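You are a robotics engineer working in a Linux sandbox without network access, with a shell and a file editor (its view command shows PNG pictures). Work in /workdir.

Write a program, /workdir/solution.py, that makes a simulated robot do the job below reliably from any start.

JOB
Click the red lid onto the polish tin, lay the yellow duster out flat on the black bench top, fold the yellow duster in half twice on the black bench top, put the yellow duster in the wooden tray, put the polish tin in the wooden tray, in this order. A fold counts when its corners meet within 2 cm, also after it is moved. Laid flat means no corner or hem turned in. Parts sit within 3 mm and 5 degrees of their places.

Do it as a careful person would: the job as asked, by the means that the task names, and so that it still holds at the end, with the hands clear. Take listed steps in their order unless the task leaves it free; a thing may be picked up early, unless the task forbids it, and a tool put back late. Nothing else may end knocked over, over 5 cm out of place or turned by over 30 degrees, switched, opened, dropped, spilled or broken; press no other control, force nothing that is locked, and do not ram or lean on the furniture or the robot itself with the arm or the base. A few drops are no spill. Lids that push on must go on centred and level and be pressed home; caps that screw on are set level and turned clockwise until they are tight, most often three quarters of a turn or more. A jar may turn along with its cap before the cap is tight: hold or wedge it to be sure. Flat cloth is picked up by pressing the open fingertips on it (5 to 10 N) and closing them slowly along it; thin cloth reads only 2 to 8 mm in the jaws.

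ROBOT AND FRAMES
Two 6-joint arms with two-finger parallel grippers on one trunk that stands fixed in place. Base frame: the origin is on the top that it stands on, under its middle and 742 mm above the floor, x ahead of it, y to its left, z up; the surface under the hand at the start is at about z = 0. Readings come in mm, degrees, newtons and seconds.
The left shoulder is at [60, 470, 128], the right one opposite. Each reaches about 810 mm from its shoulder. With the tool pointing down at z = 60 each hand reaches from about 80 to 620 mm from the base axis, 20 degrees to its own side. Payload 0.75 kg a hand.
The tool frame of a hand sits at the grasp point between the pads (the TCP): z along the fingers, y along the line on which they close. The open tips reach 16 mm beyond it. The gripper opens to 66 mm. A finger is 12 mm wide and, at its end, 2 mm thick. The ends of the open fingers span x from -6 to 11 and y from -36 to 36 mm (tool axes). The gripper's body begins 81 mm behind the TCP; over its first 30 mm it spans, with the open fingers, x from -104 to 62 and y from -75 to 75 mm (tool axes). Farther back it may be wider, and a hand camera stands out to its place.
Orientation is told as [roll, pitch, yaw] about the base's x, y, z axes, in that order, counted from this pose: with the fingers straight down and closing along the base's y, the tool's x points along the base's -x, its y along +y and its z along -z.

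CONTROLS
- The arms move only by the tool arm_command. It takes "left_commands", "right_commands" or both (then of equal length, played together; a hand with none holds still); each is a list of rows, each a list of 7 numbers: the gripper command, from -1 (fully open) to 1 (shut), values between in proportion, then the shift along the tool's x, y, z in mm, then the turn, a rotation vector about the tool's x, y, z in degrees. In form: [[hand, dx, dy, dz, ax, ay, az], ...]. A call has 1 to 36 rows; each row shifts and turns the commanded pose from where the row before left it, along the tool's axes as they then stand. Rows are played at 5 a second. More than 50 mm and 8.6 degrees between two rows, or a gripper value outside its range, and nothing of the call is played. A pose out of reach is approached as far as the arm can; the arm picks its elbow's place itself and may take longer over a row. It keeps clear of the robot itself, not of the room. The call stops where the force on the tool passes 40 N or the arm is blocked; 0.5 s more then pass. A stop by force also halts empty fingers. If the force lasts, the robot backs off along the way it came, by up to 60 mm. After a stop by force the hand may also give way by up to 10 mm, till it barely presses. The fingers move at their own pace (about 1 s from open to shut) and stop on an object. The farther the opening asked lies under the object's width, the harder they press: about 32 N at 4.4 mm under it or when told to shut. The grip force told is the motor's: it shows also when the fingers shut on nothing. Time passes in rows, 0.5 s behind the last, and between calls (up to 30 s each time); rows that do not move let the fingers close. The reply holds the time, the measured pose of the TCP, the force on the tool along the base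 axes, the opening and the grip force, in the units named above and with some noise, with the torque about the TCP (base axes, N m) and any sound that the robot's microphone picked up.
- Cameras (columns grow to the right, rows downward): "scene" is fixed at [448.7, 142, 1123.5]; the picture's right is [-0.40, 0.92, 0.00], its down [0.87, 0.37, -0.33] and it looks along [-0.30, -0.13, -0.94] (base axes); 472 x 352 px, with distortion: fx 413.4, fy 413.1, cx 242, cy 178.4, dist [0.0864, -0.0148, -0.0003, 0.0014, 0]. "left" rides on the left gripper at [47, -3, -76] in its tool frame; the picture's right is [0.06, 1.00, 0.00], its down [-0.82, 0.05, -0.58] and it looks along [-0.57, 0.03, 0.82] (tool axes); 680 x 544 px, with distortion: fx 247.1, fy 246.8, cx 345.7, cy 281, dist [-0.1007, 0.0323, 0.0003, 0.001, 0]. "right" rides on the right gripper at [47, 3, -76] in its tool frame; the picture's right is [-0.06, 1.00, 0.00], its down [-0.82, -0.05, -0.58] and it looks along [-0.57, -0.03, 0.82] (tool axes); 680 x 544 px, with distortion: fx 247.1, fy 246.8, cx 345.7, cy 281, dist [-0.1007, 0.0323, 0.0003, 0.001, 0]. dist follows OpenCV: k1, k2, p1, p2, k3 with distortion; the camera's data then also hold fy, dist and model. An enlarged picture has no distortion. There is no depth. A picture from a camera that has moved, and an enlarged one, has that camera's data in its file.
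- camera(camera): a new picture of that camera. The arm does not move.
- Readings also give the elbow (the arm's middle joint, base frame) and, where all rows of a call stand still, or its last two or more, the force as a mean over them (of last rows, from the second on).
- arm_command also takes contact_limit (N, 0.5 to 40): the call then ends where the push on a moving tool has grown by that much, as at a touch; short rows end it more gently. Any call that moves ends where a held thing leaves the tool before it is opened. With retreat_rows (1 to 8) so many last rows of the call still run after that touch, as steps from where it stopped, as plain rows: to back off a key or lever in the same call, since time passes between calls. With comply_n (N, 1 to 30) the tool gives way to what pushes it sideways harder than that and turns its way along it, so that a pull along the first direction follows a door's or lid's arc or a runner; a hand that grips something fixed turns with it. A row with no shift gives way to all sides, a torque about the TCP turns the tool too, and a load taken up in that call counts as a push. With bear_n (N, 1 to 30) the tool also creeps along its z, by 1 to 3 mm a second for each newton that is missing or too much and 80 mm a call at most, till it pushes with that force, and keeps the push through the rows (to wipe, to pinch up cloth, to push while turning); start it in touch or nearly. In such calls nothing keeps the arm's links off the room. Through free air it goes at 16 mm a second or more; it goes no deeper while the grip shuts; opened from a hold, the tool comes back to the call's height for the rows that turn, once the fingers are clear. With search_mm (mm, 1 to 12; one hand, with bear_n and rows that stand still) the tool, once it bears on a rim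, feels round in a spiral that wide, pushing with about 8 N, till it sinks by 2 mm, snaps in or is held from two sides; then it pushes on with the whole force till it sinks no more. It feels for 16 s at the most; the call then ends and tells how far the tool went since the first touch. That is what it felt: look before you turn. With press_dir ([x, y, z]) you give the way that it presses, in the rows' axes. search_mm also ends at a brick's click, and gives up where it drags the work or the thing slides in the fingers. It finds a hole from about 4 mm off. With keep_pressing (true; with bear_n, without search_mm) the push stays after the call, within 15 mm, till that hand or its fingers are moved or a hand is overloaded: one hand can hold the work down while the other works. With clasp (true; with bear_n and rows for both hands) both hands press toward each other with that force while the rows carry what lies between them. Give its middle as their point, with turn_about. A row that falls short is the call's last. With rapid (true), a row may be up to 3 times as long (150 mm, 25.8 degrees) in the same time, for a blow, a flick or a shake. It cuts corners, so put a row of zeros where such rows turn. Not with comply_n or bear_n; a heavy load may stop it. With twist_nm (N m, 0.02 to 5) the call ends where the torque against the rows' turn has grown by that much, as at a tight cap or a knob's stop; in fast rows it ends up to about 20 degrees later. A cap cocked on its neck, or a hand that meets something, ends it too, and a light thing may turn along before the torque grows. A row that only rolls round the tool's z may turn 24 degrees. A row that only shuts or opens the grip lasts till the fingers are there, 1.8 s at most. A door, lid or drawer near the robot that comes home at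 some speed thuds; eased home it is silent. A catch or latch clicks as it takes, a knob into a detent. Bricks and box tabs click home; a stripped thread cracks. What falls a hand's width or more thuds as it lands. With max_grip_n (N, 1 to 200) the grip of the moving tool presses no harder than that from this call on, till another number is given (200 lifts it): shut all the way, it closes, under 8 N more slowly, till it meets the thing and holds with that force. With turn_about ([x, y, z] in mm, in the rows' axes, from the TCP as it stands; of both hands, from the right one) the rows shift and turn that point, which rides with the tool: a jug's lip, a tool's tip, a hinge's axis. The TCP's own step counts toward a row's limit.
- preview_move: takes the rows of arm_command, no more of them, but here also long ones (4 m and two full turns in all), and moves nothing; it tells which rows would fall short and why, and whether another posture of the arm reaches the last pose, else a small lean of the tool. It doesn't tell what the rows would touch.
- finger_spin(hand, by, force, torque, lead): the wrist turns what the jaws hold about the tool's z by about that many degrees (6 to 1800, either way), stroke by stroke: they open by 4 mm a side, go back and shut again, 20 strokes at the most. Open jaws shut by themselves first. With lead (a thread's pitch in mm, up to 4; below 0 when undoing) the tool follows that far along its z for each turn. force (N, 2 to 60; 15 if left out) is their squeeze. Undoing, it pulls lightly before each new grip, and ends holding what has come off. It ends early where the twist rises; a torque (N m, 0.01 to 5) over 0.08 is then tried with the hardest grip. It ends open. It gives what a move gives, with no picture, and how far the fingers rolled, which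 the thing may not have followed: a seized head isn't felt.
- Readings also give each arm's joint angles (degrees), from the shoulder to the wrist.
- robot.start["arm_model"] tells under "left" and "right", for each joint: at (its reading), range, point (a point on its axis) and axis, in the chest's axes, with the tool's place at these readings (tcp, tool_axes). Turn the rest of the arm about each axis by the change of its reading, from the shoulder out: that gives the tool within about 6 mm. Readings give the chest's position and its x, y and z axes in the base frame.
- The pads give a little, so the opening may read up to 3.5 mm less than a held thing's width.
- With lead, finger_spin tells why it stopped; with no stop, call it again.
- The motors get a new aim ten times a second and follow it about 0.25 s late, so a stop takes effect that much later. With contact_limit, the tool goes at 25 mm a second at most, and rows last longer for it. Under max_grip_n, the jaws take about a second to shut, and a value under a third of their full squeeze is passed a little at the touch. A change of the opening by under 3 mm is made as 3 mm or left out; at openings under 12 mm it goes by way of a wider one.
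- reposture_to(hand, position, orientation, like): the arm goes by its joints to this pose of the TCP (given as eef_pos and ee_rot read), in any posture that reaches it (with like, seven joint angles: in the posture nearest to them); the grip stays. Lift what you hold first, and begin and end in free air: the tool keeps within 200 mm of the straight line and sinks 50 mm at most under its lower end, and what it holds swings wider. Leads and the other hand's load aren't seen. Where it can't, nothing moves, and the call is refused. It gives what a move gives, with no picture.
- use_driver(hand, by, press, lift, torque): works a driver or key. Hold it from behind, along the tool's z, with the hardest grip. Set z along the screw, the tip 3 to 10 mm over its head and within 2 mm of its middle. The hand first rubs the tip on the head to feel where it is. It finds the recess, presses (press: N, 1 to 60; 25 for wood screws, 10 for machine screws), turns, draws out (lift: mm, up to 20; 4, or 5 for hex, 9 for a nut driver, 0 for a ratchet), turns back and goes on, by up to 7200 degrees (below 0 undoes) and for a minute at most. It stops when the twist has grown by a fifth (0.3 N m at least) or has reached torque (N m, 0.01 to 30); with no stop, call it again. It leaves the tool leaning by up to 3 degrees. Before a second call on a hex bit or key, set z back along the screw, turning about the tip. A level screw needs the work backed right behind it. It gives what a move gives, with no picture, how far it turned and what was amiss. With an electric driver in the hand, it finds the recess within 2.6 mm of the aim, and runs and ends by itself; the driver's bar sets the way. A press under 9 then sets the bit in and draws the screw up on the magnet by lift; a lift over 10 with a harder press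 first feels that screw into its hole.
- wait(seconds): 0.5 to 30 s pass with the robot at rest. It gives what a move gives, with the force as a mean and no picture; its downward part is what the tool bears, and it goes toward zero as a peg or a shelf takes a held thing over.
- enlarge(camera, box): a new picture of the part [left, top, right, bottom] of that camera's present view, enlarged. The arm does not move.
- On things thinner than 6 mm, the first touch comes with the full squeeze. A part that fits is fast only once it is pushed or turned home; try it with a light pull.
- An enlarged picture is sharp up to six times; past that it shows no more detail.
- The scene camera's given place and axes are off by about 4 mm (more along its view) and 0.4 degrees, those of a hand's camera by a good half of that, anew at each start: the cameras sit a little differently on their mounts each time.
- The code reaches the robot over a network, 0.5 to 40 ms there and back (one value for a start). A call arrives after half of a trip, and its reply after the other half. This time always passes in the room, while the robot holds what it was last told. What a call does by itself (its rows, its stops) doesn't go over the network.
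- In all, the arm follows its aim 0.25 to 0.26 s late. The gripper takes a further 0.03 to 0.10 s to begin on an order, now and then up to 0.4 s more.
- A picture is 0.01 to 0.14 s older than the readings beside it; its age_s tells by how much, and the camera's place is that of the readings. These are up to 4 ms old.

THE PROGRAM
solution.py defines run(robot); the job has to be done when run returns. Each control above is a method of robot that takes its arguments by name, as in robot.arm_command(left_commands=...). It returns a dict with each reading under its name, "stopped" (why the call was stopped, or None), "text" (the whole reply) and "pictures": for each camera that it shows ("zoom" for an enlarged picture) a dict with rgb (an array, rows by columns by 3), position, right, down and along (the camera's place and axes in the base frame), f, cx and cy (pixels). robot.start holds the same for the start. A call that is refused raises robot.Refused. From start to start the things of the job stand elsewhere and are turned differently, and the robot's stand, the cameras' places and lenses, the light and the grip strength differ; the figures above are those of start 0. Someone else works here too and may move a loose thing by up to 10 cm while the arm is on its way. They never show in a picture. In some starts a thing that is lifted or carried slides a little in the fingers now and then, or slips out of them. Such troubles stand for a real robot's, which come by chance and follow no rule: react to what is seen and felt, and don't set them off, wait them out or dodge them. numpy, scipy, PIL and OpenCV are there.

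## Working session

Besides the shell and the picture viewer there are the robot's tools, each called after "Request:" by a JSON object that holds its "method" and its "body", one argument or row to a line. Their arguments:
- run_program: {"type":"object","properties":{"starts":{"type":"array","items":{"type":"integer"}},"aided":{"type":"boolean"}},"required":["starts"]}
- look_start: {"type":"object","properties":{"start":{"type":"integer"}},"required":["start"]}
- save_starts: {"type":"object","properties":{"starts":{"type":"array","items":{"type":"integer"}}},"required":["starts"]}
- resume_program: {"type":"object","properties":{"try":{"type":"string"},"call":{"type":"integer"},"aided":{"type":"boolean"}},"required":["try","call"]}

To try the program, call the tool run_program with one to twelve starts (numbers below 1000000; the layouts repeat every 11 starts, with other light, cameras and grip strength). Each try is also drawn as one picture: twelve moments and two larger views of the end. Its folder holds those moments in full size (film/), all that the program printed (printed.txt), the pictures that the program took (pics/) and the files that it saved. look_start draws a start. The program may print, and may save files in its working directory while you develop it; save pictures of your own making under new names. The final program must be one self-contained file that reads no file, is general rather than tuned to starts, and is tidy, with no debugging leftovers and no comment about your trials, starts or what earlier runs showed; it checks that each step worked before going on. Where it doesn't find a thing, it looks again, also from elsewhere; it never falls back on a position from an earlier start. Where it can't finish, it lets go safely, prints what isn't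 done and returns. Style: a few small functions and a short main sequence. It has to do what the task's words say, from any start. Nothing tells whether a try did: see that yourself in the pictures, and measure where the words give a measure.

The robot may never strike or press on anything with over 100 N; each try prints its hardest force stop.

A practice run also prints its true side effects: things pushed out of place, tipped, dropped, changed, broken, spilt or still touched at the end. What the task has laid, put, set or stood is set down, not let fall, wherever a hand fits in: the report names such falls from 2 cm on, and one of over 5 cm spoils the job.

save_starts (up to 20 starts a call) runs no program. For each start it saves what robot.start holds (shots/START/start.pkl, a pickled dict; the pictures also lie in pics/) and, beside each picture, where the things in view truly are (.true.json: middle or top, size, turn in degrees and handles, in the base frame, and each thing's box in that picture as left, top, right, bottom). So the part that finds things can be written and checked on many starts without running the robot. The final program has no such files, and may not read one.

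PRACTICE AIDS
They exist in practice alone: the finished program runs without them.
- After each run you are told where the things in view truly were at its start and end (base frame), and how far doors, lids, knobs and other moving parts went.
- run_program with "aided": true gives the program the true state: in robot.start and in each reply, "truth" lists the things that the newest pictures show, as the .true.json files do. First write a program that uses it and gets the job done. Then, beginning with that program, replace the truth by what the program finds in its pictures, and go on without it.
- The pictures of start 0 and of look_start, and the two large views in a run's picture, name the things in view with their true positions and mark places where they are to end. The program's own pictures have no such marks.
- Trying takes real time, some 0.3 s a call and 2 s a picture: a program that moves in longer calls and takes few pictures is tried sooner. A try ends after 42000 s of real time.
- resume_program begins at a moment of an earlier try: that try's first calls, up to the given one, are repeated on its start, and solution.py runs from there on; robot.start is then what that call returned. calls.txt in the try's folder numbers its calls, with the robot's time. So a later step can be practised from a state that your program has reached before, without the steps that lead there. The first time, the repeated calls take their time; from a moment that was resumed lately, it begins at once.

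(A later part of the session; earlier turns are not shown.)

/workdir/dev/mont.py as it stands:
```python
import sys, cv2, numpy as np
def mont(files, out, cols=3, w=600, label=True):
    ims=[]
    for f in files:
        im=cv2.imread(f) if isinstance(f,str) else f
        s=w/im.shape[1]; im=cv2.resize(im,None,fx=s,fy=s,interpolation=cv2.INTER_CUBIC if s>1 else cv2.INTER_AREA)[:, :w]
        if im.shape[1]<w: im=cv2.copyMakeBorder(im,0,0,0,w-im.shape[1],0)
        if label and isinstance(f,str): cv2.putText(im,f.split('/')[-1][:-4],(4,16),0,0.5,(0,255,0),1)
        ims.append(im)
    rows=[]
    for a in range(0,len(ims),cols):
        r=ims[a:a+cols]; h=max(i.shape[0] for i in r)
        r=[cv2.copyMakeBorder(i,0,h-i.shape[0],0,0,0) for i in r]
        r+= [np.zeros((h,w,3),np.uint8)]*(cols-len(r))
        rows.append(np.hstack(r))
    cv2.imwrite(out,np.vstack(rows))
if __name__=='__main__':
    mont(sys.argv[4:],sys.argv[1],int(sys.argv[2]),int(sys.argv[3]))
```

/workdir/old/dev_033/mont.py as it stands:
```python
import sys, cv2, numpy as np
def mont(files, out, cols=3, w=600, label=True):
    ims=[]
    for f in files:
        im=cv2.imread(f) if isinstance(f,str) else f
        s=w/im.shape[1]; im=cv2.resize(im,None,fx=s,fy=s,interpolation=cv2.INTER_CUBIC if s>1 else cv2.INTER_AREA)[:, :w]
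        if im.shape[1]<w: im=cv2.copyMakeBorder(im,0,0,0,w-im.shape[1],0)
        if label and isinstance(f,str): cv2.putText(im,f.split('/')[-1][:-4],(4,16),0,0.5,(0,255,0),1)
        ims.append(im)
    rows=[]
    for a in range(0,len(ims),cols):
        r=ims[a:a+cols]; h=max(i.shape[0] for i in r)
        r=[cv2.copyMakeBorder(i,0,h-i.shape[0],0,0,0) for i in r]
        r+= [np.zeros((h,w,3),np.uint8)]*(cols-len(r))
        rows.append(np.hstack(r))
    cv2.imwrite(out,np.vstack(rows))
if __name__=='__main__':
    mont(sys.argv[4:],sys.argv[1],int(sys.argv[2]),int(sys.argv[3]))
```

```bash
cd /workdir; cat src/h_handle.py src/i_flatten.py src/j_fold.py
```

```text
# ---------------------------------------------------------------- handling the duster

FRONT = 394.0  # no fingertip presses farther ahead than this
BACK, LANE = 76.0, 13.0  # the duster is laid out ahead of x = BACK, from LANE beside the trunk's middle outward
Pinch = namedtuple("Pinch", "opening force slant", defaults=[0])
# An edge or crease, known by its middle and the way it faces, is lifted, turned by `twist` and laid down along that way.
# So much cloth is `hanging` from it; that first meets the bench at `touch` and is drawn on by `drag`; the hands `tilt` back.
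Drape = namedtuple("Drape", "middle facing twist touch hanging drag tilt", defaults=[0])


def pinch_spot(points, target, closing, opening, margin):
    """The spot nearest to a target at which both open fingertips are on the cloth; None if there is none near."""
    grid = Map(target, 90, 1)
    cloth = cv2.fillPoly(np.zeros((grid.size,) * 2, np.uint8), [np.int32(grid.cell(points).round())], 1)
    room = cv2.distanceTransform(cloth * (grid.places[..., 0] < FRONT + margin), cv2.DIST_L2, 3)
    free = np.ones(room.shape, bool)
    for offset in [a * heading(closing) + b * heading(closing + 90) for a in (-opening / 2 - 2, opening / 2 + 2) for b in (-6, 6)]:
        free &= cv2.warpAffine(room, np.column_stack([np.eye(2), -offset[:2]]), room.shape) > margin
    spots = grid.places[free]
    return spots[norm(spots - target).argmin()] if len(spots) and norm(spots - target).min() < 55 else None


def holds_cloth(rig, hand):
    return rig.width(hand) > 0.6


def hover(rig, poses, opening, within=2.5):
    """Bring the opened fingers to just above their poses."""
    rig.swing({hand: (*backed(pose, 90), opening) for hand, pose in poses.items()})
    rig.move({hand: [backed(pose, 45), raised(pose, 12)] for hand, pose in poses.items()}, pace=20, ease=True)
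    rig.settle({hand: raised(pose, 11) for hand, pose in poses.items()}, within)


def levelled(pose, wanted, torque):
    """The pressing pose, rolled about the fingertips till both bear alike."""
    axis = unit(np.cross(pose[1][:, 1], Z))
    off = np.degrees(pose[1][2, 1] - wanted[1][2, 1]) - 0.25 * axis @ torque
    return tipped(fingertips(pose), turn(-off * axis) @ pose[1])


def press_and_shut(rig, poses, pinch):
    down = turn(pinch.slant * Y) @ -np.mean([rig.read_pose(hand)[1][2] for hand in poses], 0)
    press = {"bear_n": pinch.force, "press_dir": down.tolist()}
    rig.grip(poses, pinch.opening, 6, keep_pressing=True, **press)
    level = {hand: levelled(rig.pose(hand), pose, rig.reading[hand + "_torque"]) for hand, pose in poses.items()}
    rig.nudge({hand: [rig.pose(hand), pose, pose] for hand, pose in level.items()}, keep_pressing=True, **press)
    rig.grip(poses, 0, **press)
    if pinch.force > 15:
        rig.grip(poses, 0, 6, **{**press, "bear_n": 4})


def pinch_up(rig, poses, pinch):
    """From just above, press the open fingertips on the cloth, shut them and lift a little. True if every hand holds."""
    rig.move({hand: [raised(pose, 3)] for hand, pose in poses.items()}, pace=8)
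    alike = np.ptp([pose[1][2] for pose in poses.values()], axis=0).max() < 0.3
    for group in [poses] if alike else [{hand: pose} for hand, pose in poses.items()]:
        press_and_shut(rig, group, pinch)
    rig.lift(poses)
    return all(holds_cloth(rig, hand) for hand in poses)


def let_go(rig, hands):
    rig.grip(hands, 50)
    rig.move({hand: [backed(rig.pose(hand), 70)] for hand in hands}, pace=25)


def follow(rig, paths, pace, rest=0):
    """Move through the poses; where the cloth leaves a hand on the way, go on to the last of them."""
    if not rig.move(paths, pace, rest=rest):
        rig.move({hand: path[-1:] for hand, path in paths.items()}, pace, rest=rest)


def trail(rig, hand, start, end):
    """Hang the held duster from one place, draw it down along the bench to another and let go."""
    point, rot = rig.pose(hand)
    up = [at(point, 130), *np.linspace(at(point, 200), start, 5)[1:]]
    tips = [*up, *np.linspace(start, at(end, 18), 9)[1:]]
    roll = wrap(bearing(-rot[:, 0]) - outward(hand, point))
    poses = [reaching(hand, tip, outward(hand, tip) + roll * 0.6 ** k) for k, tip in enumerate(tips)]
    if rig.move({hand: [pose for pose in poses[:len(up)] if pose]}, pace=40, rest=5) and holds_cloth(rig, hand):
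        rig.move({hand: [pose for pose in poses[len(up):] if pose]}, pace=30)
    let_go(rig, [hand])


def stations(drape):
    """On the way up and down: the edge's middle, its twist, how steeply the cloth hangs from it and the hands' share of the tilt."""
    way, length = turn(drape.twist * Z) @ drape.facing, drape.hanging
    top, end = drape.touch - 30 * way, length + drape.drag
    up = [(at(drape.middle + share * (top - drape.middle), height * (length + 24)), share * drape.twist, slope, 0)
          for share, height, slope in ((0, 0.25, 0), (0.1, 0.6, 60), (0.3, 0.9, 90), (0.55, 1, 90), (0.8, 1, 90), (1, 1, 90))]
    down = [(at(drape.touch + ahead * way, z), drape.twist, slope, tilt)
            for ahead, z, slope, tilt in ((22, length - 8, 90, 0.2), (0.45 * end + 18, 0.6 * length, 60, 0.6), (end - 22, 30, 20, 1), (end, 13, 0, 1))]
    return up, down


def plan_hand(hand, drape, spot, closing, yaw, opening, stretch, lean=0):
    """The poses in which a hand pinches, rises, lays down and leaves; None if it cannot."""
    line = np.cross(drape.facing, Z)
    line *= np.sign(line @ (spot - drape.middle))
    gather = 0.375 * opening * np.abs(np.array([line, drape.facing]) @ heading(closing))
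    aside, behind = (spot - drape.middle) @ line - gather[0] + stretch, gather[1] - (spot - drape.middle) @ drape.facing
    up, down = stations(drape)
    away = [(down[-1][0] + turn(drape.twist * Z) @ (ahead * gather[1] / (0.375 * opening) * drape.facing) + z * Z, drape.twist, 0, tilt)
            for ahead, z, tilt in ((11, 0, 0.6), (23, 0, 0.2), (30, 18, 0), (30, 75, 0))]
    poses = [reaching(hand, spot, yaw, (yaw, yaw + 180), range(lean, 48, 2), (drape.middle, line))]
    for middle, twist, slope, tilt in up + down + away:
        if poses[-1] is None:
            break
        out, way = (turn(twist * Z) @ v for v in (line, drape.facing))
        tip = middle + aside * out - behind * (np.cos(np.radians(slope)) * way + np.sin(np.radians(slope)) * Z)
        towards = bearing(-out), outward(hand, tip), bearing(-tip)
        poses.append(reaching(hand, tip, yaw + twist, towards, range(lean, 64, 4), (middle, out), tilt * drape.tilt * np.cross(Z, way)))
    if poses[-1] is None:
        return None
    return poses[0], poses[1:-8], poses[-8:-4], [(*pose, width) for pose, width in zip(poses[-4:], (30, 60, 60, 60))]


def yaws_for(hand, spot, closing):
    """Both ways of closing the fingers along a bearing, the easier first."""
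    return sorted((closing + 90, closing - 90), key=lambda yaw: abs(wrap(yaw - outward(hand, spot))))


def first(options):
    return next((option for option in options if option is not None), None)


def lay_down(rig, plan):
    """Lift the pinched cloth, let it hang, lay it down and leave it."""
    follow(rig, {hand: poses[1] for hand, poses in plan.items()}, 35, rest=3)
    follow(rig, {hand: poses[2] for hand, poses in plan.items()}, 24)
    rig.move({hand: poses[3] for hand, poses in plan.items()}, pace=16)


# ---------------------------------------------------------------- laying the duster out

def fetch(rig, points):
    """Grab the heap where it is nearest to the free bench and draw it out there. Where the hand has left it."""
    hand, s = rig.near, side(rig.near)
    inner = min(20, 0.2 * np.sqrt(area(points)))
    spots = [spot for spot in Map(points.mean(0), 200, 5).places.reshape(-1, 3) if depth(points, spot) > inner]
    spot = min(spots, key=lambda spot: abs(spot[0] - 230) + 0.3 * abs(spot[1] - 200 * s) + 5 * max(0, 150 - norm(spot + 25 * X)))
    pose = tipped(at(spot, 8), aim(0, 24, -140 * s) if spot[0] < 30 else aim(outward(hand, spot), 24))
    porch = vec(np.clip(spot[0], 80, 400), 230 * s, 220), aim(bearing(-pose[1][:, 0]))
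    rig.swing({hand: porch})
    rig.move({hand: [backed(pose, 130)]})
    if undisturbed(rig):
        rig.move({hand: [pose]}, pace=25)
        rig.grip([hand], 0)
    rig.move({hand: [backed(pose, 130), raised(porch, 110)]}, pace=35)
    if rig.opening[hand] == 0 and holds_cloth(rig, hand):
        trail(rig, hand, vec(240, 400 * s, 380), vec(240, 10 * s, 0))
    return vec(240, 10 * s, 0)


def draw_out(rig, points, held, pinch):
    """Hang the duster from a corner, or else from the tip farthest from where it was last held. Where the hand has left it."""
    hand, s = rig.near, side(rig.near)
    found, likeness = kinks(points)
    worth = norm(points[found] - held) * (0.3 + likeness) * (bends(points, 16)[found] > 0)
    poses = (reaching(hand, spot, yaw, (yaw, yaw + 180), range(0, 48, 2))
             for tip in points[found[np.argsort(-worth)]]
             for closing in bearing(points[norm(points - tip) < 45].mean(0) - tip) + vec(0, 45, -45)
             for spot in [pinch_spot(points, tip, closing, pinch.opening, 2)] if spot is not None
             for yaw in yaws_for(hand, spot, closing)[:1])
    pose = first(poses)
    if pose is None:
        return fetch(rig, points)
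    hover(rig, {hand: pose}, pinch.opening)
    if not pinch_up(rig, {hand: pose}, pinch):
        let_go(rig, [hand])
        return held
    trail(rig, hand, vec(135, -10 * s, 425), vec(360, 410 * s, 0))
    return vec(360, 410 * s, 0)


def plan_sheet(rig, points, edge, pinch, slants, margin):
    """How both hands lay the duster out from one of its edges, and the way they lay it; None if that is out of reach."""
    s, outside = side(rig.near), unit(np.cross(edge.b - edge.a, Z))
    for way in (-X, X):
        twist = wrap(bearing(way) - bearing(outside))
        if abs(twist) > 115:
            continue
        drag = 70 if way[0] < 0 else 20
        touch = vec(BACK + SIDE / 2, (LANE + edge.length / 2) * s, 0) - (SIDE / 2 + drag) * way
        drape = Drape((edge.a + edge.b) / 2, outside, twist, touch, SIDE, drag)
        ends = sorted((edge.a, edge.b), key=lambda end: s * (turn(twist * Z) @ end)[1])
        plan = {hand: first(plan_hand(hand, drape, spot, closing, yaw, pinch.opening, 1 + (edge.length - norm(edge.b - edge.a)) / 2)
                            for slant in slants
                            for closing in [bearing(outside) + slant * np.sign(np.cross(outside, end - drape.middle)[2])]
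                            for spot in [pinch_spot(points, end, closing, pinch.opening, margin)] if spot is not None
                            for yaw in yaws_for(hand, spot, closing))
                for hand, end in zip((rig.far, rig.near), ends)}
        if all(plan.values()):
            return plan, way
    return None


def best_edges(points, laid, loose):
    """The edges worth lifting, the best first. The one that was last held is seldom a hem."""
    def worth(edge):
        outside = unit(np.cross(edge.b - edge.a, Z))
        return edge.worth * (0.4 if outside @ laid > 0.85 else 1) * (0.85 + 0.15 * abs(outside[0]))

    edges = hems(points) + (chords(points) if loose else [])
    return sorted((edge for edge in edges if loose or worth(edge) > 110), key=worth, reverse=True)[:5]


def closing_slants():
    return 90, -45, 45, 0


def lay_out(rig):
    """Hang the duster from ever better tips and edges till it lies flat. Its outline."""
    held, laid, loose, misses = np.zeros(3), np.zeros(3), False, 0
    for _ in range(ROUNDS):
        points = survey(rig)
        if is_flat(points):
            return points
        pinch = Pinch(38 + 4 * (misses % 4), 10 + 2 * (misses % 3))
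        if not 60 < points[:, 0].mean() < 400:
            held, laid, loose = fetch(rig, survey(rig, 20)), np.zeros(3), False
            continue
        slants = closing_slants()
        found = first(plan_sheet(rig, points, edge, pinch, slants, 2 + 2 * (misses % 4)) for edge in best_edges(points, laid, loose))
        if found is None or misses > 3:
            before, held = held, draw_out(rig, points, held, pinch)
            laid, loose, misses = np.zeros(3), held is not before, (misses + 1) * (held is before)
            continue
        plan, way = found
        poses = {hand: plan[hand][0] for hand in HANDS}
        hover(rig, poses, pinch.opening)
        if pinch_up(rig, poses, pinch):
            lay_down(rig, plan)
            held, laid, loose, misses = fingertips(plan[rig.near][2][-1]) / 2 + fingertips(plan[rig.far][2][-1]) / 2, way, False, 0
        else:
            let_go(rig, HANDS)
            misses += 1
    raise Trouble("the duster does not come to lie flat")


ROUNDS = 30


# ---------------------------------------------------------------- folding the duster

def fold(rig, ends, insets, way, crease, pinch, lean=0, stretch=0, tilt=0):
    """Pinch the cloth's middle line near both ends, lift it so that the halves hang together, and lay them along a way.

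    The crease comes to lie at the given place. True if both hands held.
    """
    line = unit(ends[rig.near] - ends[rig.far])
    ahead = np.cross(line, Z) * np.sign(np.cross(line, Z)[0])
    drape = Drape(sum(ends.values()) / 2, ahead, wrap(bearing(way) - bearing(ahead)), crease - (SIDE / 2 + 25) * way, SIDE / 2, 25, tilt)
    spots = {rig.far: ends[rig.far] + insets[0] * line, rig.near: ends[rig.near] - insets[1] * line}
    plan = {hand: first(plan_hand(hand, drape, spot, bearing(ahead), yaw, pinch.opening, stretch, lean)
                        for yaw in yaws_for(hand, spot, bearing(ahead))) for hand, spot in spots.items()}
    if not all(plan.values()):
        return False
    poses = {hand: plan[hand][0] for hand in HANDS}
    hover(rig, poses, pinch.opening, 1.2)
    if undisturbed(rig) and pinch_up(rig, poses, pinch):
        lay_down(rig, plan)
        return True
    let_go(rig, HANDS)
    return False


def by_hand(rig, quad):
    """The corners of a rectangle in pairs, by the hand on whose side they lie."""
    return dict(zip((rig.far, rig.near), np.split(quad[np.argsort(quad[:, 1] * side(rig.near))], 2)))


def crossing(points, spot, line):
    """Where the outline is met on the way from a spot inside it along a line."""
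    ahead, aside = (points - spot) @ line, (points - spot) @ np.cross(line, Z)
    return spot + np.median(ahead[(np.abs(aside) < 25) & (ahead > 0)]) * line


def fold_once(rig, points):
    """Fold the flat duster into a strip whose crease faces the tray."""
    s, pairs = side(rig.near), by_hand(rig, corners(points))
    middle, line = sum(pairs.values()).mean(0) / 2, unit(pairs[rig.near].mean(0) - pairs[rig.far].mean(0))
    ends = {rig.near: crossing(points, middle, line), rig.far: crossing(points, middle, -line)}
    return fold(rig, ends, (9, 9), -s * Y, vec(BACK + SIDE / 2, LANE * s, 0), Pinch(44, 10))


def fold_again(rig, points):
    """Fold the strip into a square whose new crease faces ahead. The middle line stands square on the strip's open edge."""
    s, (a, b) = side(rig.near), by_hand(rig, corners(points))[rig.near]
    line = unit(np.cross(a - b, Z)) * np.sign(np.cross(a - b, Z)[1] * s)
    middle = (a + b) / 2 - SIDE / 4 * line
    ends = {rig.near: crossing(points, middle, line), rig.far: crossing(points, middle, -line)}
    return fold(rig, ends, (10, 14), X, vec(325, (LANE + SIDE / 4) * s, 0), Pinch(46, 21, 28), lean=30, stretch=-4, tilt=35)
```

```bash
cd /workdir; cat dev/devlib.py; cat old/dev_033/lab2.py; cat old/dev_033/e14.py; cat dev/fake.py
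```

```text
import pickle, time, os, json
np.set_printoptions(precision=1, suppress=True, linewidth=200)
T0 = time.time()
def log(*a):
    with open('log.txt', 'a') as f: print(*a, file=f)
def truth(rig, name):
    return [x for x in rig.reading['truth'] if x['name'] == name and ('centre' in x or 'bench' in name)][0]
def corners(rig): return np.array(truth(rig, 'yellow duster')['own_corners'])
def show(rig, tag, hands=HANDS):
    for h in hands:
        p, R = rig.pose(h)
        log(f"{tag} t={rig.reading['time_s']} real={time.time()-T0:.0f} {h} p={p} z={np.round(R[:,2],2).tolist()} F={rig.reading[h+'_ft_force']} w={rig.width(h)} q={rig.joints(h)} {rig.reading['stopped'] or ''}")
def dust(rig, tag=''):
    d = truth(rig, 'yellow duster'); log('   duster', tag, np.int32(d['own_corners']).tolist(), 'open', d['lies_open'], 'top', d['top_z'])
KEEP = {}
def keep(name, pic):
    KEEP[name] = pic; pickle.dump(pic, open(f'k_{name}.pkl', 'wb')); cv2.imwrite(f'k_{name}.png', pic['rgb'][..., ::-1]); return pic
def start_no(): return int(os.getcwd().split('start')[-1].split('_')[0])
def do_cal(rig, near):
    pics, shared = calibrate(rig, near); pickle.dump((pics, rig.calibration.values), open('cal.pkl', 'wb')); log('cal', shared, rig.calibration.arm, rig.calibration.mount['scene'])
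def load_cal(rig, run):
    rig.calibration = Calibration(pickle.load(open(f'/workdir/runs/{run}/cal.pkl', 'rb'))[1])
def cal_or_load(rig, near):
    import glob
    f = sorted(glob.glob(f'/workdir/runs/*_start{start_no()}/cal.pkl'))
    f = [x for x in f if int(x.split('/')[3][:3]) >= 7]
    if f: rig.calibration = Calibration(pickle.load(open(f[-1], 'rb'))[1]); rig.swing({hand: parked(hand) for hand in HANDS})
    else: do_cal(rig, near)
def tipped(tip, rot): return tip - TIP * rot[:, 2], rot
def tip_of(rig, hand): p, R = rig.pose(hand); return p + TIP * R[:, 2]
def yielding(hand, pose, force):
    """shift of the fingertips and turn of the tool under an upward force"""
    reach = norm((pose[0] - 184 * pose[1][:, 2] - SHOULDER[hand])[:2]) / 500; out, lean = heading(outward(hand, pose[0])), at(pose[1][:, 2], 0)
    return force * (0.4 * reach ** 2 * out + 0.75 * lean), force * np.cross(0.14 * reach ** 2 * out + 0.14 * lean, Z)
def nip(rig, poses, opening, force, ff=1.0, squeeze=200):
    rig.swing({hand: (*backed(pose, 90), opening) for hand, pose in poses.items()})
    rig.move({hand: [backed(pose, 40), (pose[0] + 14 * Z, pose[1])] for hand, pose in poses.items()}, pace=20, ease=True)
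    rig.settle({hand: (pose[0] + 13 * Z, pose[1]) for hand, pose in poses.items()}, 2.0)
    rig.move({hand: [(pose[0] + 3 * Z, pose[1])] for hand, pose in poses.items()}, pace=8)
    rows = {}
    for hand, pose in poses.items():
        shift, twist = yielding(hand, pose, force); g = 1 - 2 * opening / WIDEST
        path = [tipped(pose[0] + TIP * pose[1][:, 2] - k * ff * shift, turn(-k * twist) @ pose[1]) for k in (0, 0, 0.2, 0.45, 0.7, 0.9, 1, 1, 1)]
        rows[hand] = rows_for(path, [opening] * 7 + [0])
    a = {hand: rig.pose(hand)[0] - pose[0] for hand, pose in poses.items()}
    down = -np.mean([pose[1][2] for pose in poses.values()], 0)
    rig.send(rows, bear_n=force, press_dir=[float(v) for v in down], max_grip_n=squeeze)
    for hand, pose in poses.items():
        rig.command[hand], rig.opening[hand] = rig.joints(hand), 0
        log('   pinched', hand, a[hand], '->', rig.pose(hand)[0] - pose[0], 'turn', turn_between(pose[1], rig.pose(hand)[1]), rig.width(hand), rig.reading[hand + '_grip_force'], rig.reading[hand + '_ft_force'], rig.reading['stopped'], rig.reading['time_s'])
        keep(f'{rig.count}shut{hand}', rig.look(hand))
    dust(rig, 'shut'); tips = {hand: tip_of(rig, hand) for hand in poses}
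    rig.move({hand: [tipped(at(tips[hand], 25), pose[1])] for hand, pose in poses.items()}, pace=10, rest=1); log('   lifted', [rig.width(hand) for hand in poses], [tip_of(rig, h) - tips[h] for h in poses])
    return tips
def fold2(rig, near, points, insets, opening, force, lean, tilt, end, shift, slack, squeeze):
    far, s = other(near), side(near)
    Q = quad(points); Q = Q[np.argsort(Q[:, 1] * s)]; a, b = sorted(Q[2:], key=lambda c: c[0]); along = unit(b - a); line = np.cross(Z, along); line *= np.sign(line[1] * s)
    mid = Q.mean(0) + shift * along; row = (points[abs((points - mid) @ along) < 36] - mid) @ line
    lo, hi = np.median(row[row < 0]) - 2 + insets[0], np.median(row[row > 0]) + 2 - insets[1]
    mid, span, b0 = mid + (lo + hi) / 2 * line, hi - lo, bearing(line); tw = wrap(90 * s - b0); way = X; hang = end - 190 * way
    log('fold2', mid, span, b0)
    tips = nip(rig, {hand: tipped(mid + sign * span / 2 * line, aim(b0 + 90 + 90 * sign, lean)) for hand, sign in ((near, 1), (far, -1))}, opening, force, 28, squeeze)
    span = min(span, norm(tips[near] - tips[far])) - slack; log('span', span)
    path = [(at(mid, 90), 0, 0), (at(mid, 170), 0, 0), (at((mid + hang) / 2, 170), tw / 2, 0), (at(hang, 170), tw, 0)]
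    path += [(at(hang + d * way, z), tw, k * tilt) for d, z, k in ((5, 148, 0), (55, 122, 0.2), (115, 70, 0.6), (170, 28, 1), (190, 17, 1), (198, 18, 0.6), (206, 18, 0.2), (212, 40, 0), (212, 90, 0))]
    poses = {hand: [tipped(m + sign * span / 2 * heading(b0 + t), turn(-ti * heading(bearing(-way) + 90)) @ aim(b0 + t + 90 + 90 * sign, lean)) for m, t, ti in path] for hand, sign in ((near, 1), (far, -1))}
    rig.move({h: poses[h][:4] for h in HANDS}, pace=28, rest=3); show(rig, 'hang'); shots(rig, 'hang')
    if np.ptp(corners(rig)[:, :2], axis=0).max() > 70: return False
    rig.move({h: poses[h][4:9] for h in HANDS}, pace=22); show(rig, 'laid'); shots(rig, 'laid')
    rig.move({h: [(*p, o) for p, o in zip(poses[h][9:], (30, 56, 56, 56))] for h in HANDS}, pace=14)
    return True
def steer(rig, hand, start, goal, yaw, twist, force=5):
    pose = tipped(at(start, 4), aim(yaw)); rig.swing({hand: (*backed(pose, 70), WIDEST)}); rig.move({hand: [backed(pose, 8)]}, pace=20, ease=True); rig.move({hand: [pose]}, pace=8)
    n = int(max(abs(twist) / 7, norm(goal - start) / 12)) + 1
    path = [tipped(at(start + k * (goal - start), 4), aim(yaw + k * twist)) for k in [0] * 3 + list(np.linspace(0, 1, n + 1)) + [1]]
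    path = [forward(hand, rig.calibration.joints_for(hand, *p)) for p in path]
    rig.send({hand: rows_for(path, [WIDEST] * len(path))}, bear_n=force); rig.command[hand] = rig.joints(hand); show(rig, 'steered', [hand])
    rig.move({hand: [backed(rig.pose(hand), 60)]}, pace=20)
def slide_in(rig, near, points, tray, opening, force, height):
    far, s = other(near), side(near)
    Q = quad(points); a, b = sorted(Q, key=lambda c: c[1] * s)[:2]; along = unit(a - b); inward = np.cross(Z, along); inward *= np.sign(inward[1] * s)
    mid = Q.mean(0); edge = mid + ((points[abs((points - mid) @ along) < 12] - mid) @ inward).min() * inward
    spot = at(edge + (opening / 2 - 12) * inward, 0); facing_ = bearing(inward)
    def pose(tip, b): return tipped(tip, aim(b - 90 * s, 5, b))
    nip(rig, {far: pose(spot, facing_)}, opening, force)
    way = heading(tray[1] + 90); way *= np.sign(-s * way[1]); length = np.cross(Z, way)
    rim = tray[0] - 113 * way + np.clip((spot - tray[0]) @ length, -55, 55) * length; b1 = facing_ + wrap(bearing(-way) - facing_)
    before = rim - 25 * way; log('slide', spot, rim)
    path = [pose(at(spot + 0.25 * (before - spot), 45), facing_), pose(at(before, height), b1)] + [pose(at(rim + d * way, z), b1) for d, z in ((45, height), (105, 26), (165, 21))]
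    for k, p in enumerate(path):
        rig.move({far: [p]}, pace=18)
        if k: show(rig, f'slide{k}', [far]); keep(f'{rig.count}slide{k}', rig.look(far)); dust(rig)
    p, R = path[-1]; rig.move({far: [(p + 8 * way, R, 26), (p + 18 * way, R, 46), (p + 22 * way + 14 * Z, R), (p + 22 * way + 70 * Z, R)]}, pace=14); return True
def tipped(tip, rot): return tip - TIP * rot[:, 2], rot
def tip_of(rig, hand): p, R = rig.pose(hand); return p + TIP * R[:, 2]
def yielding(hand, pose, force):
    """shift of the fingertips and turn of the tool under an upward force"""
    reach = norm((pose[0] - 184 * pose[1][:, 2] - SHOULDER[hand])[:2]) / 500; out, lean = heading(outward(hand, pose[0])), at(pose[1][:, 2], 0)
    return force * (0.4 * reach ** 2 * out + 0.75 * lean), force * np.cross(0.14 * reach ** 2 * out + 0.14 * lean, Z)
def nip(rig, poses, opening, force, ff=1.0):
    rig.swing({hand: (*backed(pose, 90), opening) for hand, pose in poses.items()})
    rig.move({hand: [backed(pose, 40), (pose[0] + 14 * Z, pose[1])] for hand, pose in poses.items()}, pace=20, ease=True)
    rig.settle({hand: (pose[0] + 13 * Z, pose[1]) for hand, pose in poses.items()}, 2.0)
    rig.move({hand: [(pose[0] + 3 * Z, pose[1])] for hand, pose in poses.items()}, pace=8)
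    rows = {}
    for hand, pose in poses.items():
        shift, twist = yielding(hand, pose, force); g = 1 - 2 * opening / WIDEST
        path = [tipped(pose[0] + TIP * pose[1][:, 2] - k * ff * shift, turn(-k * twist) @ pose[1]) for k in (0, 0, 0.2, 0.45, 0.7, 0.9, 1, 1, 1)]
        rows[hand] = rows_for(path, [opening] * 7 + [0])
    a = {hand: rig.pose(hand)[0] - pose[0] for hand, pose in poses.items()}
    down = -np.mean([pose[1][2] for pose in poses.values()], 0)
    rig.send(rows, bear_n=force, press_dir=[float(v) for v in down])
    for hand, pose in poses.items():
        rig.command[hand], rig.opening[hand] = rig.joints(hand), 0
        log('   pinched', hand, a[hand], '->', rig.pose(hand)[0] - pose[0], 'turn', turn_between(pose[1], rig.pose(hand)[1]), rig.width(hand), rig.reading[hand + '_ft_force'], rig.reading['stopped'], rig.reading['time_s'])
        keep(f'{rig.count}shut{hand}', rig.look(hand))
    dust(rig, 'shut'); tips = {hand: tip_of(rig, hand) for hand in poses}
    rig.move({hand: [tipped(at(tips[hand], 25), pose[1])] for hand, pose in poses.items()}, pace=10, rest=1); log('   lifted', [rig.width(hand) for hand in poses], [tip_of(rig, h) - tips[h] for h in poses])
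    return tips
def fold2(rig, near, points, insets, opening, force, lean, tilt, end, shift, slack):
    far, s = other(near), side(near)
    Q = quad(points); Q = Q[np.argsort(Q[:, 1] * s)]; a, b = sorted(Q[2:], key=lambda c: c[0]); along = unit(b - a); line = np.cross(Z, along); line *= np.sign(line[1] * s)
    mid = Q.mean(0) + shift * along; row = (points[abs((points - mid) @ along) < 36] - mid) @ line
    lo, hi = np.median(row[row < 0]) - 2 + insets[0], np.median(row[row > 0]) + 2 - insets[1]
    mid, span, b0 = mid + (lo + hi) / 2 * line, hi - lo, bearing(line); tw = wrap(90 * s - b0); way = X; hang = end - 190 * way
    log('fold2', mid, span, b0)
    tips = nip(rig, {hand: tipped(mid + sign * span / 2 * line, aim(b0 + 90 + 90 * sign, lean)) for hand, sign in ((near, 1), (far, -1))}, opening, force)
    span = min(span, norm(tips[near] - tips[far])) - slack; log('span', span)
    path = [(at(mid, 90), 0, 0), (at(mid, 170), 0, 0), (at((mid + hang) / 2, 170), tw / 2, 0), (at(hang, 170), tw, 0)]
    path += [(at(hang + d * way, z), tw, k * tilt) for d, z, k in ((5, 148, 0), (55, 122, 0.2), (115, 70, 0.6), (170, 28, 1), (190, 17, 1), (198, 18, 0.6), (206, 18, 0.2), (212, 40, 0), (212, 90, 0))]
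    poses = {hand: [tipped(m + sign * span / 2 * heading(b0 + t), turn(-ti * heading(bearing(-way) + 90)) @ aim(b0 + t + 90 + 90 * sign, lean)) for m, t, ti in path] for hand, sign in ((near, 1), (far, -1))}
    rig.move({h: poses[h][:4] for h in HANDS}, pace=28, rest=3); show(rig, 'hang'); shots(rig, 'hang')
    rig.move({h: poses[h][4:9] for h in HANDS}, pace=22); show(rig, 'laid'); shots(rig, 'laid')
    rig.move({h: [(*p, o) for p, o in zip(poses[h][9:], (30, 56, 56, 56))] for h in HANDS}, pace=14)
    return True
def steer(rig, hand, start, goal, yaw, twist, force=5):
    pose = tipped(at(start, 4), aim(yaw)); rig.swing({hand: (*backed(pose, 70), WIDEST)}); rig.move({hand: [backed(pose, 8)]}, pace=20, ease=True); rig.move({hand: [pose]}, pace=8)
    n = int(max(abs(twist) / 7, norm(goal - start) / 12)) + 1
    path = [tipped(at(start + k * (goal - start), 4), aim(yaw + k * twist)) for k in [0] * 3 + list(np.linspace(0, 1, n + 1)) + [1]]
    path = [forward(hand, rig.calibration.joints_for(hand, *p)) for p in path]
    rig.send({hand: rows_for(path, [WIDEST] * len(path))}, bear_n=force); rig.command[hand] = rig.joints(hand); show(rig, 'steered', [hand])
    rig.move({hand: [backed(rig.pose(hand), 60)]}, pace=20)
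def slide_in(rig, near, points, tray, opening, force, height):
    far, s = other(near), side(near)
    Q = quad(points); a, b = sorted(Q, key=lambda c: c[1] * s)[:2]; along = unit(a - b); inward = np.cross(Z, along); inward *= np.sign(inward[1] * s)
    mid = Q.mean(0); edge = mid + ((points[abs((points - mid) @ along) < 12] - mid) @ inward).min() * inward
    spot = at(edge + (opening / 2 - 12) * inward, 0); facing_ = bearing(inward)
    def pose(tip, b): return tipped(tip, aim(b - 90 * s, 5, b))
    nip(rig, {far: pose(spot, facing_)}, opening, force)
    way = heading(tray[1] + 90); way *= np.sign(-s * way[1]); length = np.cross(Z, way)
    rim = tray[0] - 113 * way + np.clip((spot - tray[0]) @ length, -55, 55) * length; b1 = facing_ + wrap(bearing(-way) - facing_)
    before = rim - 25 * way; log('slide', spot, rim)
    path = [pose(at(spot + 0.25 * (before - spot), 45), facing_), pose(at(before, height), b1)] + [pose(at(rim + d * way, z), b1) for d, z in ((45, height), (105, 26), (165, 21))]
    for k, p in enumerate(path):
        rig.move({far: [p]}, pace=18)
        if k: show(rig, f'slide{k}', [far]); keep(f'{rig.count}slide{k}', rig.look(far)); dust(rig)
    p, R = path[-1]; rig.move({far: [(p + 8 * way, R, 26), (p + 18 * way, R, 46), (p + 22 * way + 14 * Z, R), (p + 22 * way + 70 * Z, R)]}, pace=14); return True
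def run(robot):
    rig, near = begin(robot); far, s = other(near), side(near)
    v = int(os.getcwd().split('/')[-1][:3]) % 2; log('variant', v)
    points = look(rig); tray = find_tray(rig.scene)
    fold2(rig, near, points, (18, 20), (56, 46)[v], 20, 32, 35, vec(300, 65 * s, 0), 0, 3)
    Q = quad(look(rig, 6)); a, b = sorted(Q, key=lambda c: c[0])[2:]; faces = bearing((a + b) / 2 - Q.mean(0))
    way = heading(tray[1] + 90); way *= np.sign(-s * way[1]); length = np.cross(Z, way); twist = wrap(bearing(way) - faces)
    goal = tray[0] - (120 + 78 + 60) * way + np.clip((vec(200, 0, 0) - tray[0]) @ length, -55, 55) * length; log('steer', Q.mean(0), goal, twist)
    steer(rig, far, Q.mean(0), goal, outward(far, goal) - twist / 2, twist)
    slide_in(rig, near, look(rig, 6), tray, 50, 12, 60)
    look(rig, 10)
"""dry run: an ideal arm without physics, to catch coding errors and poses out of reach"""
import pickle, sys, os, runpy, numpy as np, json
os.makedirs('/tmp/dry_start%s'%sys.argv[1],exist_ok=True); os.chdir('/tmp/dry_start%s'%sys.argv[1]); open('log.txt','w')
S=runpy.run_path('/workdir/solution.py'); G=S['run'].__globals__; globals().update({k:v for k,v in G.items() if not k.startswith('__')})
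class Fake:
    class Refused(Exception): pass
    def __init__(s,n):
        s.start=pickle.load(open(f'/workdir/shots/{n}/start.pkl','rb')); s.start['truth']=json.load(open(f'/workdir/shots/{n}/pics/000_scene.true.json'))['things']
        s.r=dict(s.start); s.r.update(text='heard: snap',stopped=None); s.P={h:(vec(*s.r[h+'_eef_pos']),Rotation.from_euler('xyz',s.r[h+'_ee_rot'],degrees=True).as_matrix()@FINGERS_DOWN) for h in HANDS}; s.q={h:inverse(h,*s.P[h]) for h in HANDS}; s.n=0
    def arm_command(s,rapid=False,**k):
        s.n+=1
        for h in HANDS:
            rows=k.get(h+'_commands')
            if not rows: continue
            assert len(rows)<=36; p,R=s.P[h]
            for r in rows:
                assert norm(vec(*r[1:4]))<=(150 if rapid else 50) and norm(vec(*r[4:]))<=(25.8 if rapid else 8.6),r
                p=p+R@r[1:4]; R=R@turn(r[4:]); q=inverse(h,p,R,s.q[h][3])
                if p[0]>0 and np.any(q<vec(-174,-104,16,-174,-104,-174)) or np.any(q>vec(172,70,174,172,125,172)) or np.abs(q-s.q[h]).max()>35: print('call',s.n,'t',round(s.r['time_s'],1),h,'LIMIT',p,q)
                s.q[h]=q
            s.P[h]=p,R; n=len(rows); m=-1 if h=='left' else 1
            s.r.update({h+'_eef_pos':p.tolist(),h+'_ee_rot':Rotation.from_matrix(R@FINGERS_DOWN).as_euler('xyz',degrees=True).tolist(),h+'_joint angles':[m*q[0],q[1],0,q[2],m*q[3],q[4],m*q[5]],h+'_gripper_width':max(3,33*(1-rows[-1][0]))})
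        s.r['time_s']+=n*0.2+0.5; return dict(s.r)
    def camera(s,camera): return dict(s.r)
    def wait(s,seconds): s.r['time_s']+=seconds; return dict(s.r)
    def enlarge(s,camera,box): return {'pictures':{'zoom':s.start['pictures'][camera]}}
G['fit_calibration']=lambda *a:(Calibration(),{c:999 for c in ('left','right','scene')})
G['still_there']=lambda *a:True
f=Fake(int(sys.argv[1])); S['run'](f); print('time',f.r['time_s'],'calls',f.n)
```

```bash
cd /workdir; git status 2>/dev/null | head -1; rm src/g_cloth.py; ls runs | tail -30; python3 - <<'E'
import json
for n in range(11):
    d=json.load(open(f'shots/{n}/pics/000_scene.true.json'))['things']
    print(n,[(t['name'][:14],[round(v) for v in t.get('centre',[])],t.get('turn') or t.get('turn_deg') or t.get('yaw')) for t in d if any(k in t['name'] for k in('tray','tin','lid','duster'))])
print(json.dumps(d)[:3000])
E
python3 dev/mont.py v/a.png 4 470 shots/{0,1,2,3,4,5,6,7,8,9,10}/pics/000_scene.png
```

```text
011_start2
011_start3
011_start4
011_start5
011_start6
011_start7
011_start8
011_start9
012_start6
013_start12
014_start6
015_start6
016_start6
017_start6
018_start6
019_start6
020_start6
021_start6
022_start6
023_start6
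024_start6
025_start6
026_start6
027_start6
028_start6
029_start6
030_start6
031_start6
032_start6
033_start6
0 [('polish tin', [277, -281, 18], 155.0), ('polish tin lid', [351, -390, 7], 147.0), ('yellow duster', [-152, -170, 23], None), ('wooden tray', [], 96.0), ('wooden tray', [218, 224, 14], 96.0)]
1 [('polish tin', [333, -314, 18], 115.0), ('polish tin lid', [255, -461, 7], 87.0), ('yellow duster', [-141, -60, 23], None), ('wooden tray', [], 97.0), ('wooden tray', [145, 232, 14], 97.0)]
2 [('polish tin', [290, -128, 18], 77.0), ('polish tin lid', [280, -232, 7], 141.0), ('yellow duster', [-142, -60, 20], None), ('wooden tray', [], 86.0), ('wooden tray', [203, 213, 14], 86.0)]
3 [('polish tin', [287, -219, 18], -111.0), ('polish tin lid', [325, -465, 7], -121.0), ('yellow duster', [-170, -111, 25], None), ('wooden tray', [], 95.0)]
4 [('polish tin', [314, -193, 18], 44.0), ('polish tin lid', [216, -525, 7], -7.0), ('yellow duster', [-140, -101, 24], None), ('wooden tray', [], 85.0), ('wooden tray', [213, 179, 14], 85.0)]
5 [('polish tin', [343, -540, 18], 112.0), ('polish tin lid', [269, -383, 7], -113.0), ('yellow duster', [-134, -170, 24], None), ('wooden tray', [], 107.0), ('wooden tray', [188, 238, 14], 107.0)]
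6 [('polish tin', [251, -212, 18], 168.0), ('polish tin lid', [300, -333, 7], -88.0), ('yellow duster', [-196, -110, 25], None), ('wooden tray', [], 91.0)]
7 [('polish tin', [100, 133, 18], 92.0), ('polish tin lid', [64, 254, 7], 35.0), ('yellow duster', [487, 30, 22], None), ('wooden tray', [], -97.0), ('wooden tray', [235, -248, 14], -97.0)]
8 [('polish tin', [337, -382, 18], -163.0), ('polish tin lid', [313, -189, 7], -130.0), ('yellow duster', [-141, -80, 25], None), ('wooden tray', [], 95.0), ('wooden tray', [132, 213, 14], 95.0)]
9 [('polish tin', [309, -303, 18], 141.0), ('polish tin lid', [295, -422, 7], -18.0), ('yellow duster', [-132, -77, 25], None), ('wooden tray', [], 104.0), ('wooden tray', [206, 222, 14], 104.0)]
10 [('polish tin', [343, -267, 18], 96.0), ('polish tin lid', [268, -511, 7], 130.0), ('yellow duster', [-189, -143, 22], None), ('wooden tray', [], 99.0), ('wooden tray', [189, 247, 14], 99.0)]
[{"name": "polish tin", "centre": [343.0, -267.0, 18.0], "size": [54.0, 54.0, 36.0], "yaw": 96.0, "tilt": 0, "foot_top_z": [0.0, 36.0], "box": [312, 158, 330, 174]}, {"name": "polish tin lid", "centre": [268.0, -511.0, 7.0], "size": [57.0, 57.0, 13.0], "yaw": 130.0, "tilt": 0, "foot_top_z": [0.0, 13.0], "box": [375, 202, 395, 220]}, {"name": "yellow duster", "centre": [-189.0, -143.0, 22.0], "corners": [[-235.0, -69.0, 4.0], [-229.0, -258.0, 1.0], [-155.0, -261.0, 1.0], [-171.0, -23.0, 1.0]], "top_z": 67.0, "own_corners": [[-142.0, -154.0, 1.0], [-171.0, -23.0, 1.0], [-146.0, -175.0, 12.0], [-155.0, -261.0, 1.0]], "lies_open": 0.23, "box": [201, 285, 274, 336]}, {"name": "black bench top", "top": [90.0, -100.0, 0.0], "size": [1280.0, 620.0], "yaw": 90.0}, {"name": "wooden tray", "top": [189.0, 247.0, 6.0], "size": [226.0, 306.0], "yaw": 99.0}, {"name": "wooden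 tray", "centre": [189.0, 247.0, 14.0], "size": [240.0, 320.0, 28.0], "yaw": 99.0, "tilt": 0, "foot_top_z": [0.0, 28.0], "box": [115, 108, 206, 213]}]
```

View /workdir/v/a.png

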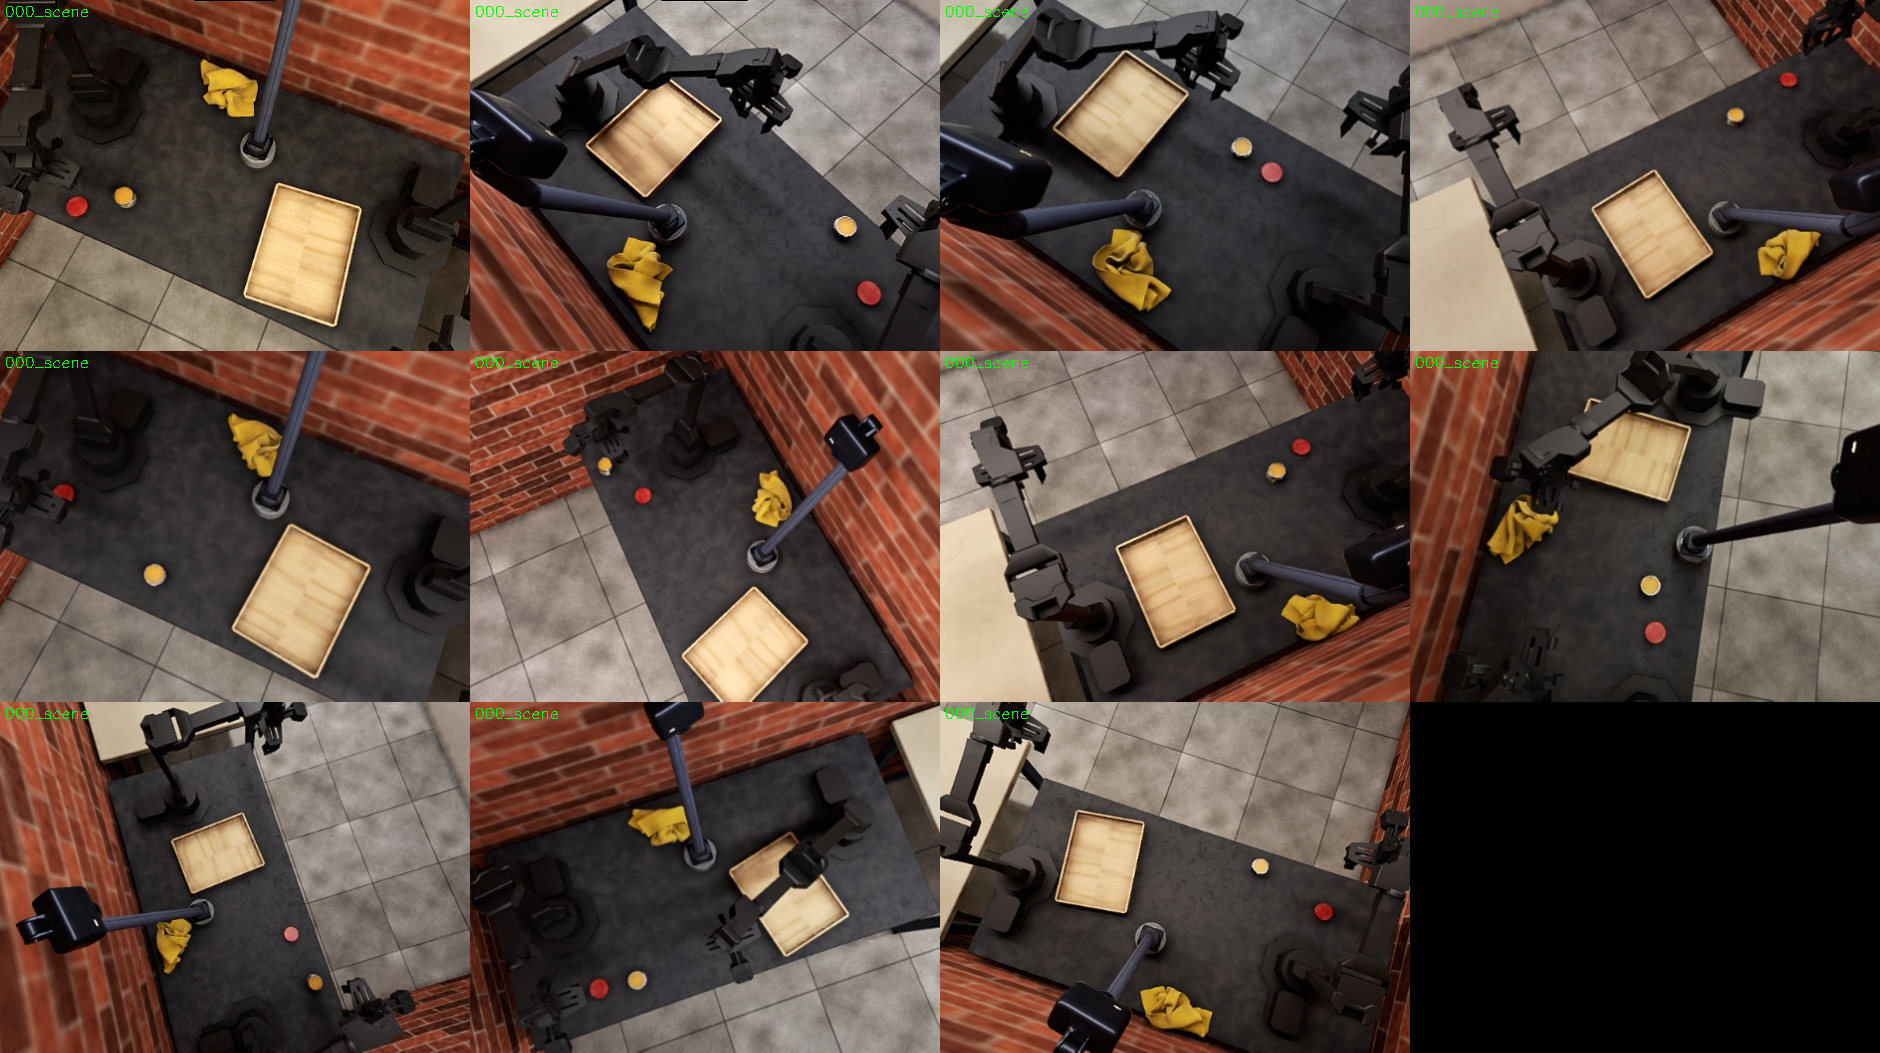

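```bash
cd /workdir; grep -l slide runs/*/log.txt; for f in $(grep -l slide runs/*/log.txt); do echo == $f; grep -n -A30 '^steer' $f | cut -c1-220; done; ls runs/033_start6 runs/033_start6/film
```

```text
runs/022_start6/log.txt
runs/023_start6/log.txt
runs/024_start6/log.txt
runs/026_start6/log.txt
== runs/022_start6/log.txt
== runs/023_start6/log.txt
== runs/024_start6/log.txt
16:steer [232.6 -42.6   0. ] [133. -40.   0.] 114.10740665607773
17:steered t=364.4 real=321 left p=[145.7 -40.8  19.9] z=[0.01, -0.01, -1.0] F=[4.8, -7.9, 6.7] w=65.5 q=[-80.2  38.3  72.6  -0.9  68.  -56.3] 
18-   duster LIE 3  t=370.2 area=28.2 [[212, -147, 8], [257, -65, 1], [250, -71, 1], [160, -58, 1]] open 0.32 top 33.0
19-   pinched left [ 0.8 -0.2  3. ] -> [1.4 0.4 2.1] turn [-0.1  0.  -0.1] 2.2 [-0.9, 2.2, 12.6] None 379.0
20-   duster shut [[210, -135, 8], [253, -46, 1], [247, -54, 1], [157, -45, 1]] open 0.29 top 32.0
21-   lifted [2.1] [array([-1. ,  8.5,  5.1])]
22-slide [129.9  31.5   0. ] [129.9 105.    0. ]
23-slide1 t=383.1 real=427 left p=[130.2  82.8  75.9] z=[-0.0, -0.09, -1.0] F=[1.4, -7.7, -0.6] w=2.1 q=[-78.6   9.6 108.1  -2.8  57.3 -78.1] 
24-   duster  [[185, -74, 8], [233, 14, 1], [227, 6, 1], [136, 19, 1]] open 0.26 top 86.0
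25-slide2 t=384.4 real=438 left p=[130.2 150.7  77.4] z=[0.0, -0.09, -1.0] F=[0.8, -6.4, -0.5] w=2.1 q=[-76.4  -1.9 122.8  -2.7  53.8 -76. ] 
26-   duster  [[158, -25, 8], [222, 52, 2], [214, 46, 1], [126, 75, 7]] open 0.27 top 88.0
27-slide3 t=385.8 real=448 left p=[129.7 211.   43.5] z=[-0.0, -0.09, -1.0] F=[0.4, -6.1, -1.1] w=2.1 q=[-73.1  -8.  137.7  -3.7  45.  -71.5] 
28-   duster  [[153, 27, 7], [226, 106, 30], [219, 99, 33], [118, 100, 13]] open 0.29 top 56.0
29-slide4 t=387.1 real=460 left p=[130.  270.4  38.9] z=[-0.0, -0.1, -0.99] F=[0.9, -5.2, 0.1] w=2.1 q=[-67.9 -18.3 148.8  -4.5  44.  -65.6] 
30-   duster  [[137, 89, 51], [218, 154, 7], [210, 146, 7], [115, 89, 26]] open 0.29 top 51.0
31-   duster LIE 4  t=392.4 area=32.7 [[137, 87, 49], [218, 154, 7], [210, 146, 7], [115, 89, 25]] open 0.31 top 49.0
== runs/026_start6/log.txt
runs/033_start6:
calls.txt
film
film.png
k_0hangleft.pkl
k_0hangleft.png
k_0hangright.pkl
k_0hangright.png
k_0laidleft.pkl
k_0laidleft.png
k_0laidright.pkl
k_0laidright.png
k_0shut.pkl
k_0shut.png
k_1lie.pkl
k_1lie.png
log.txt
pics
printed.txt
solution.py
t_1lie.pkl

runs/033_start6/film:
00_325s.png
01_325s.png
02_325s.png
03_343s.png
04_351s.png
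05_351s.png
06_354s.png
07_354s.png
08_361s.png
09_361s.png
10_361s.png
11_361s.png
```

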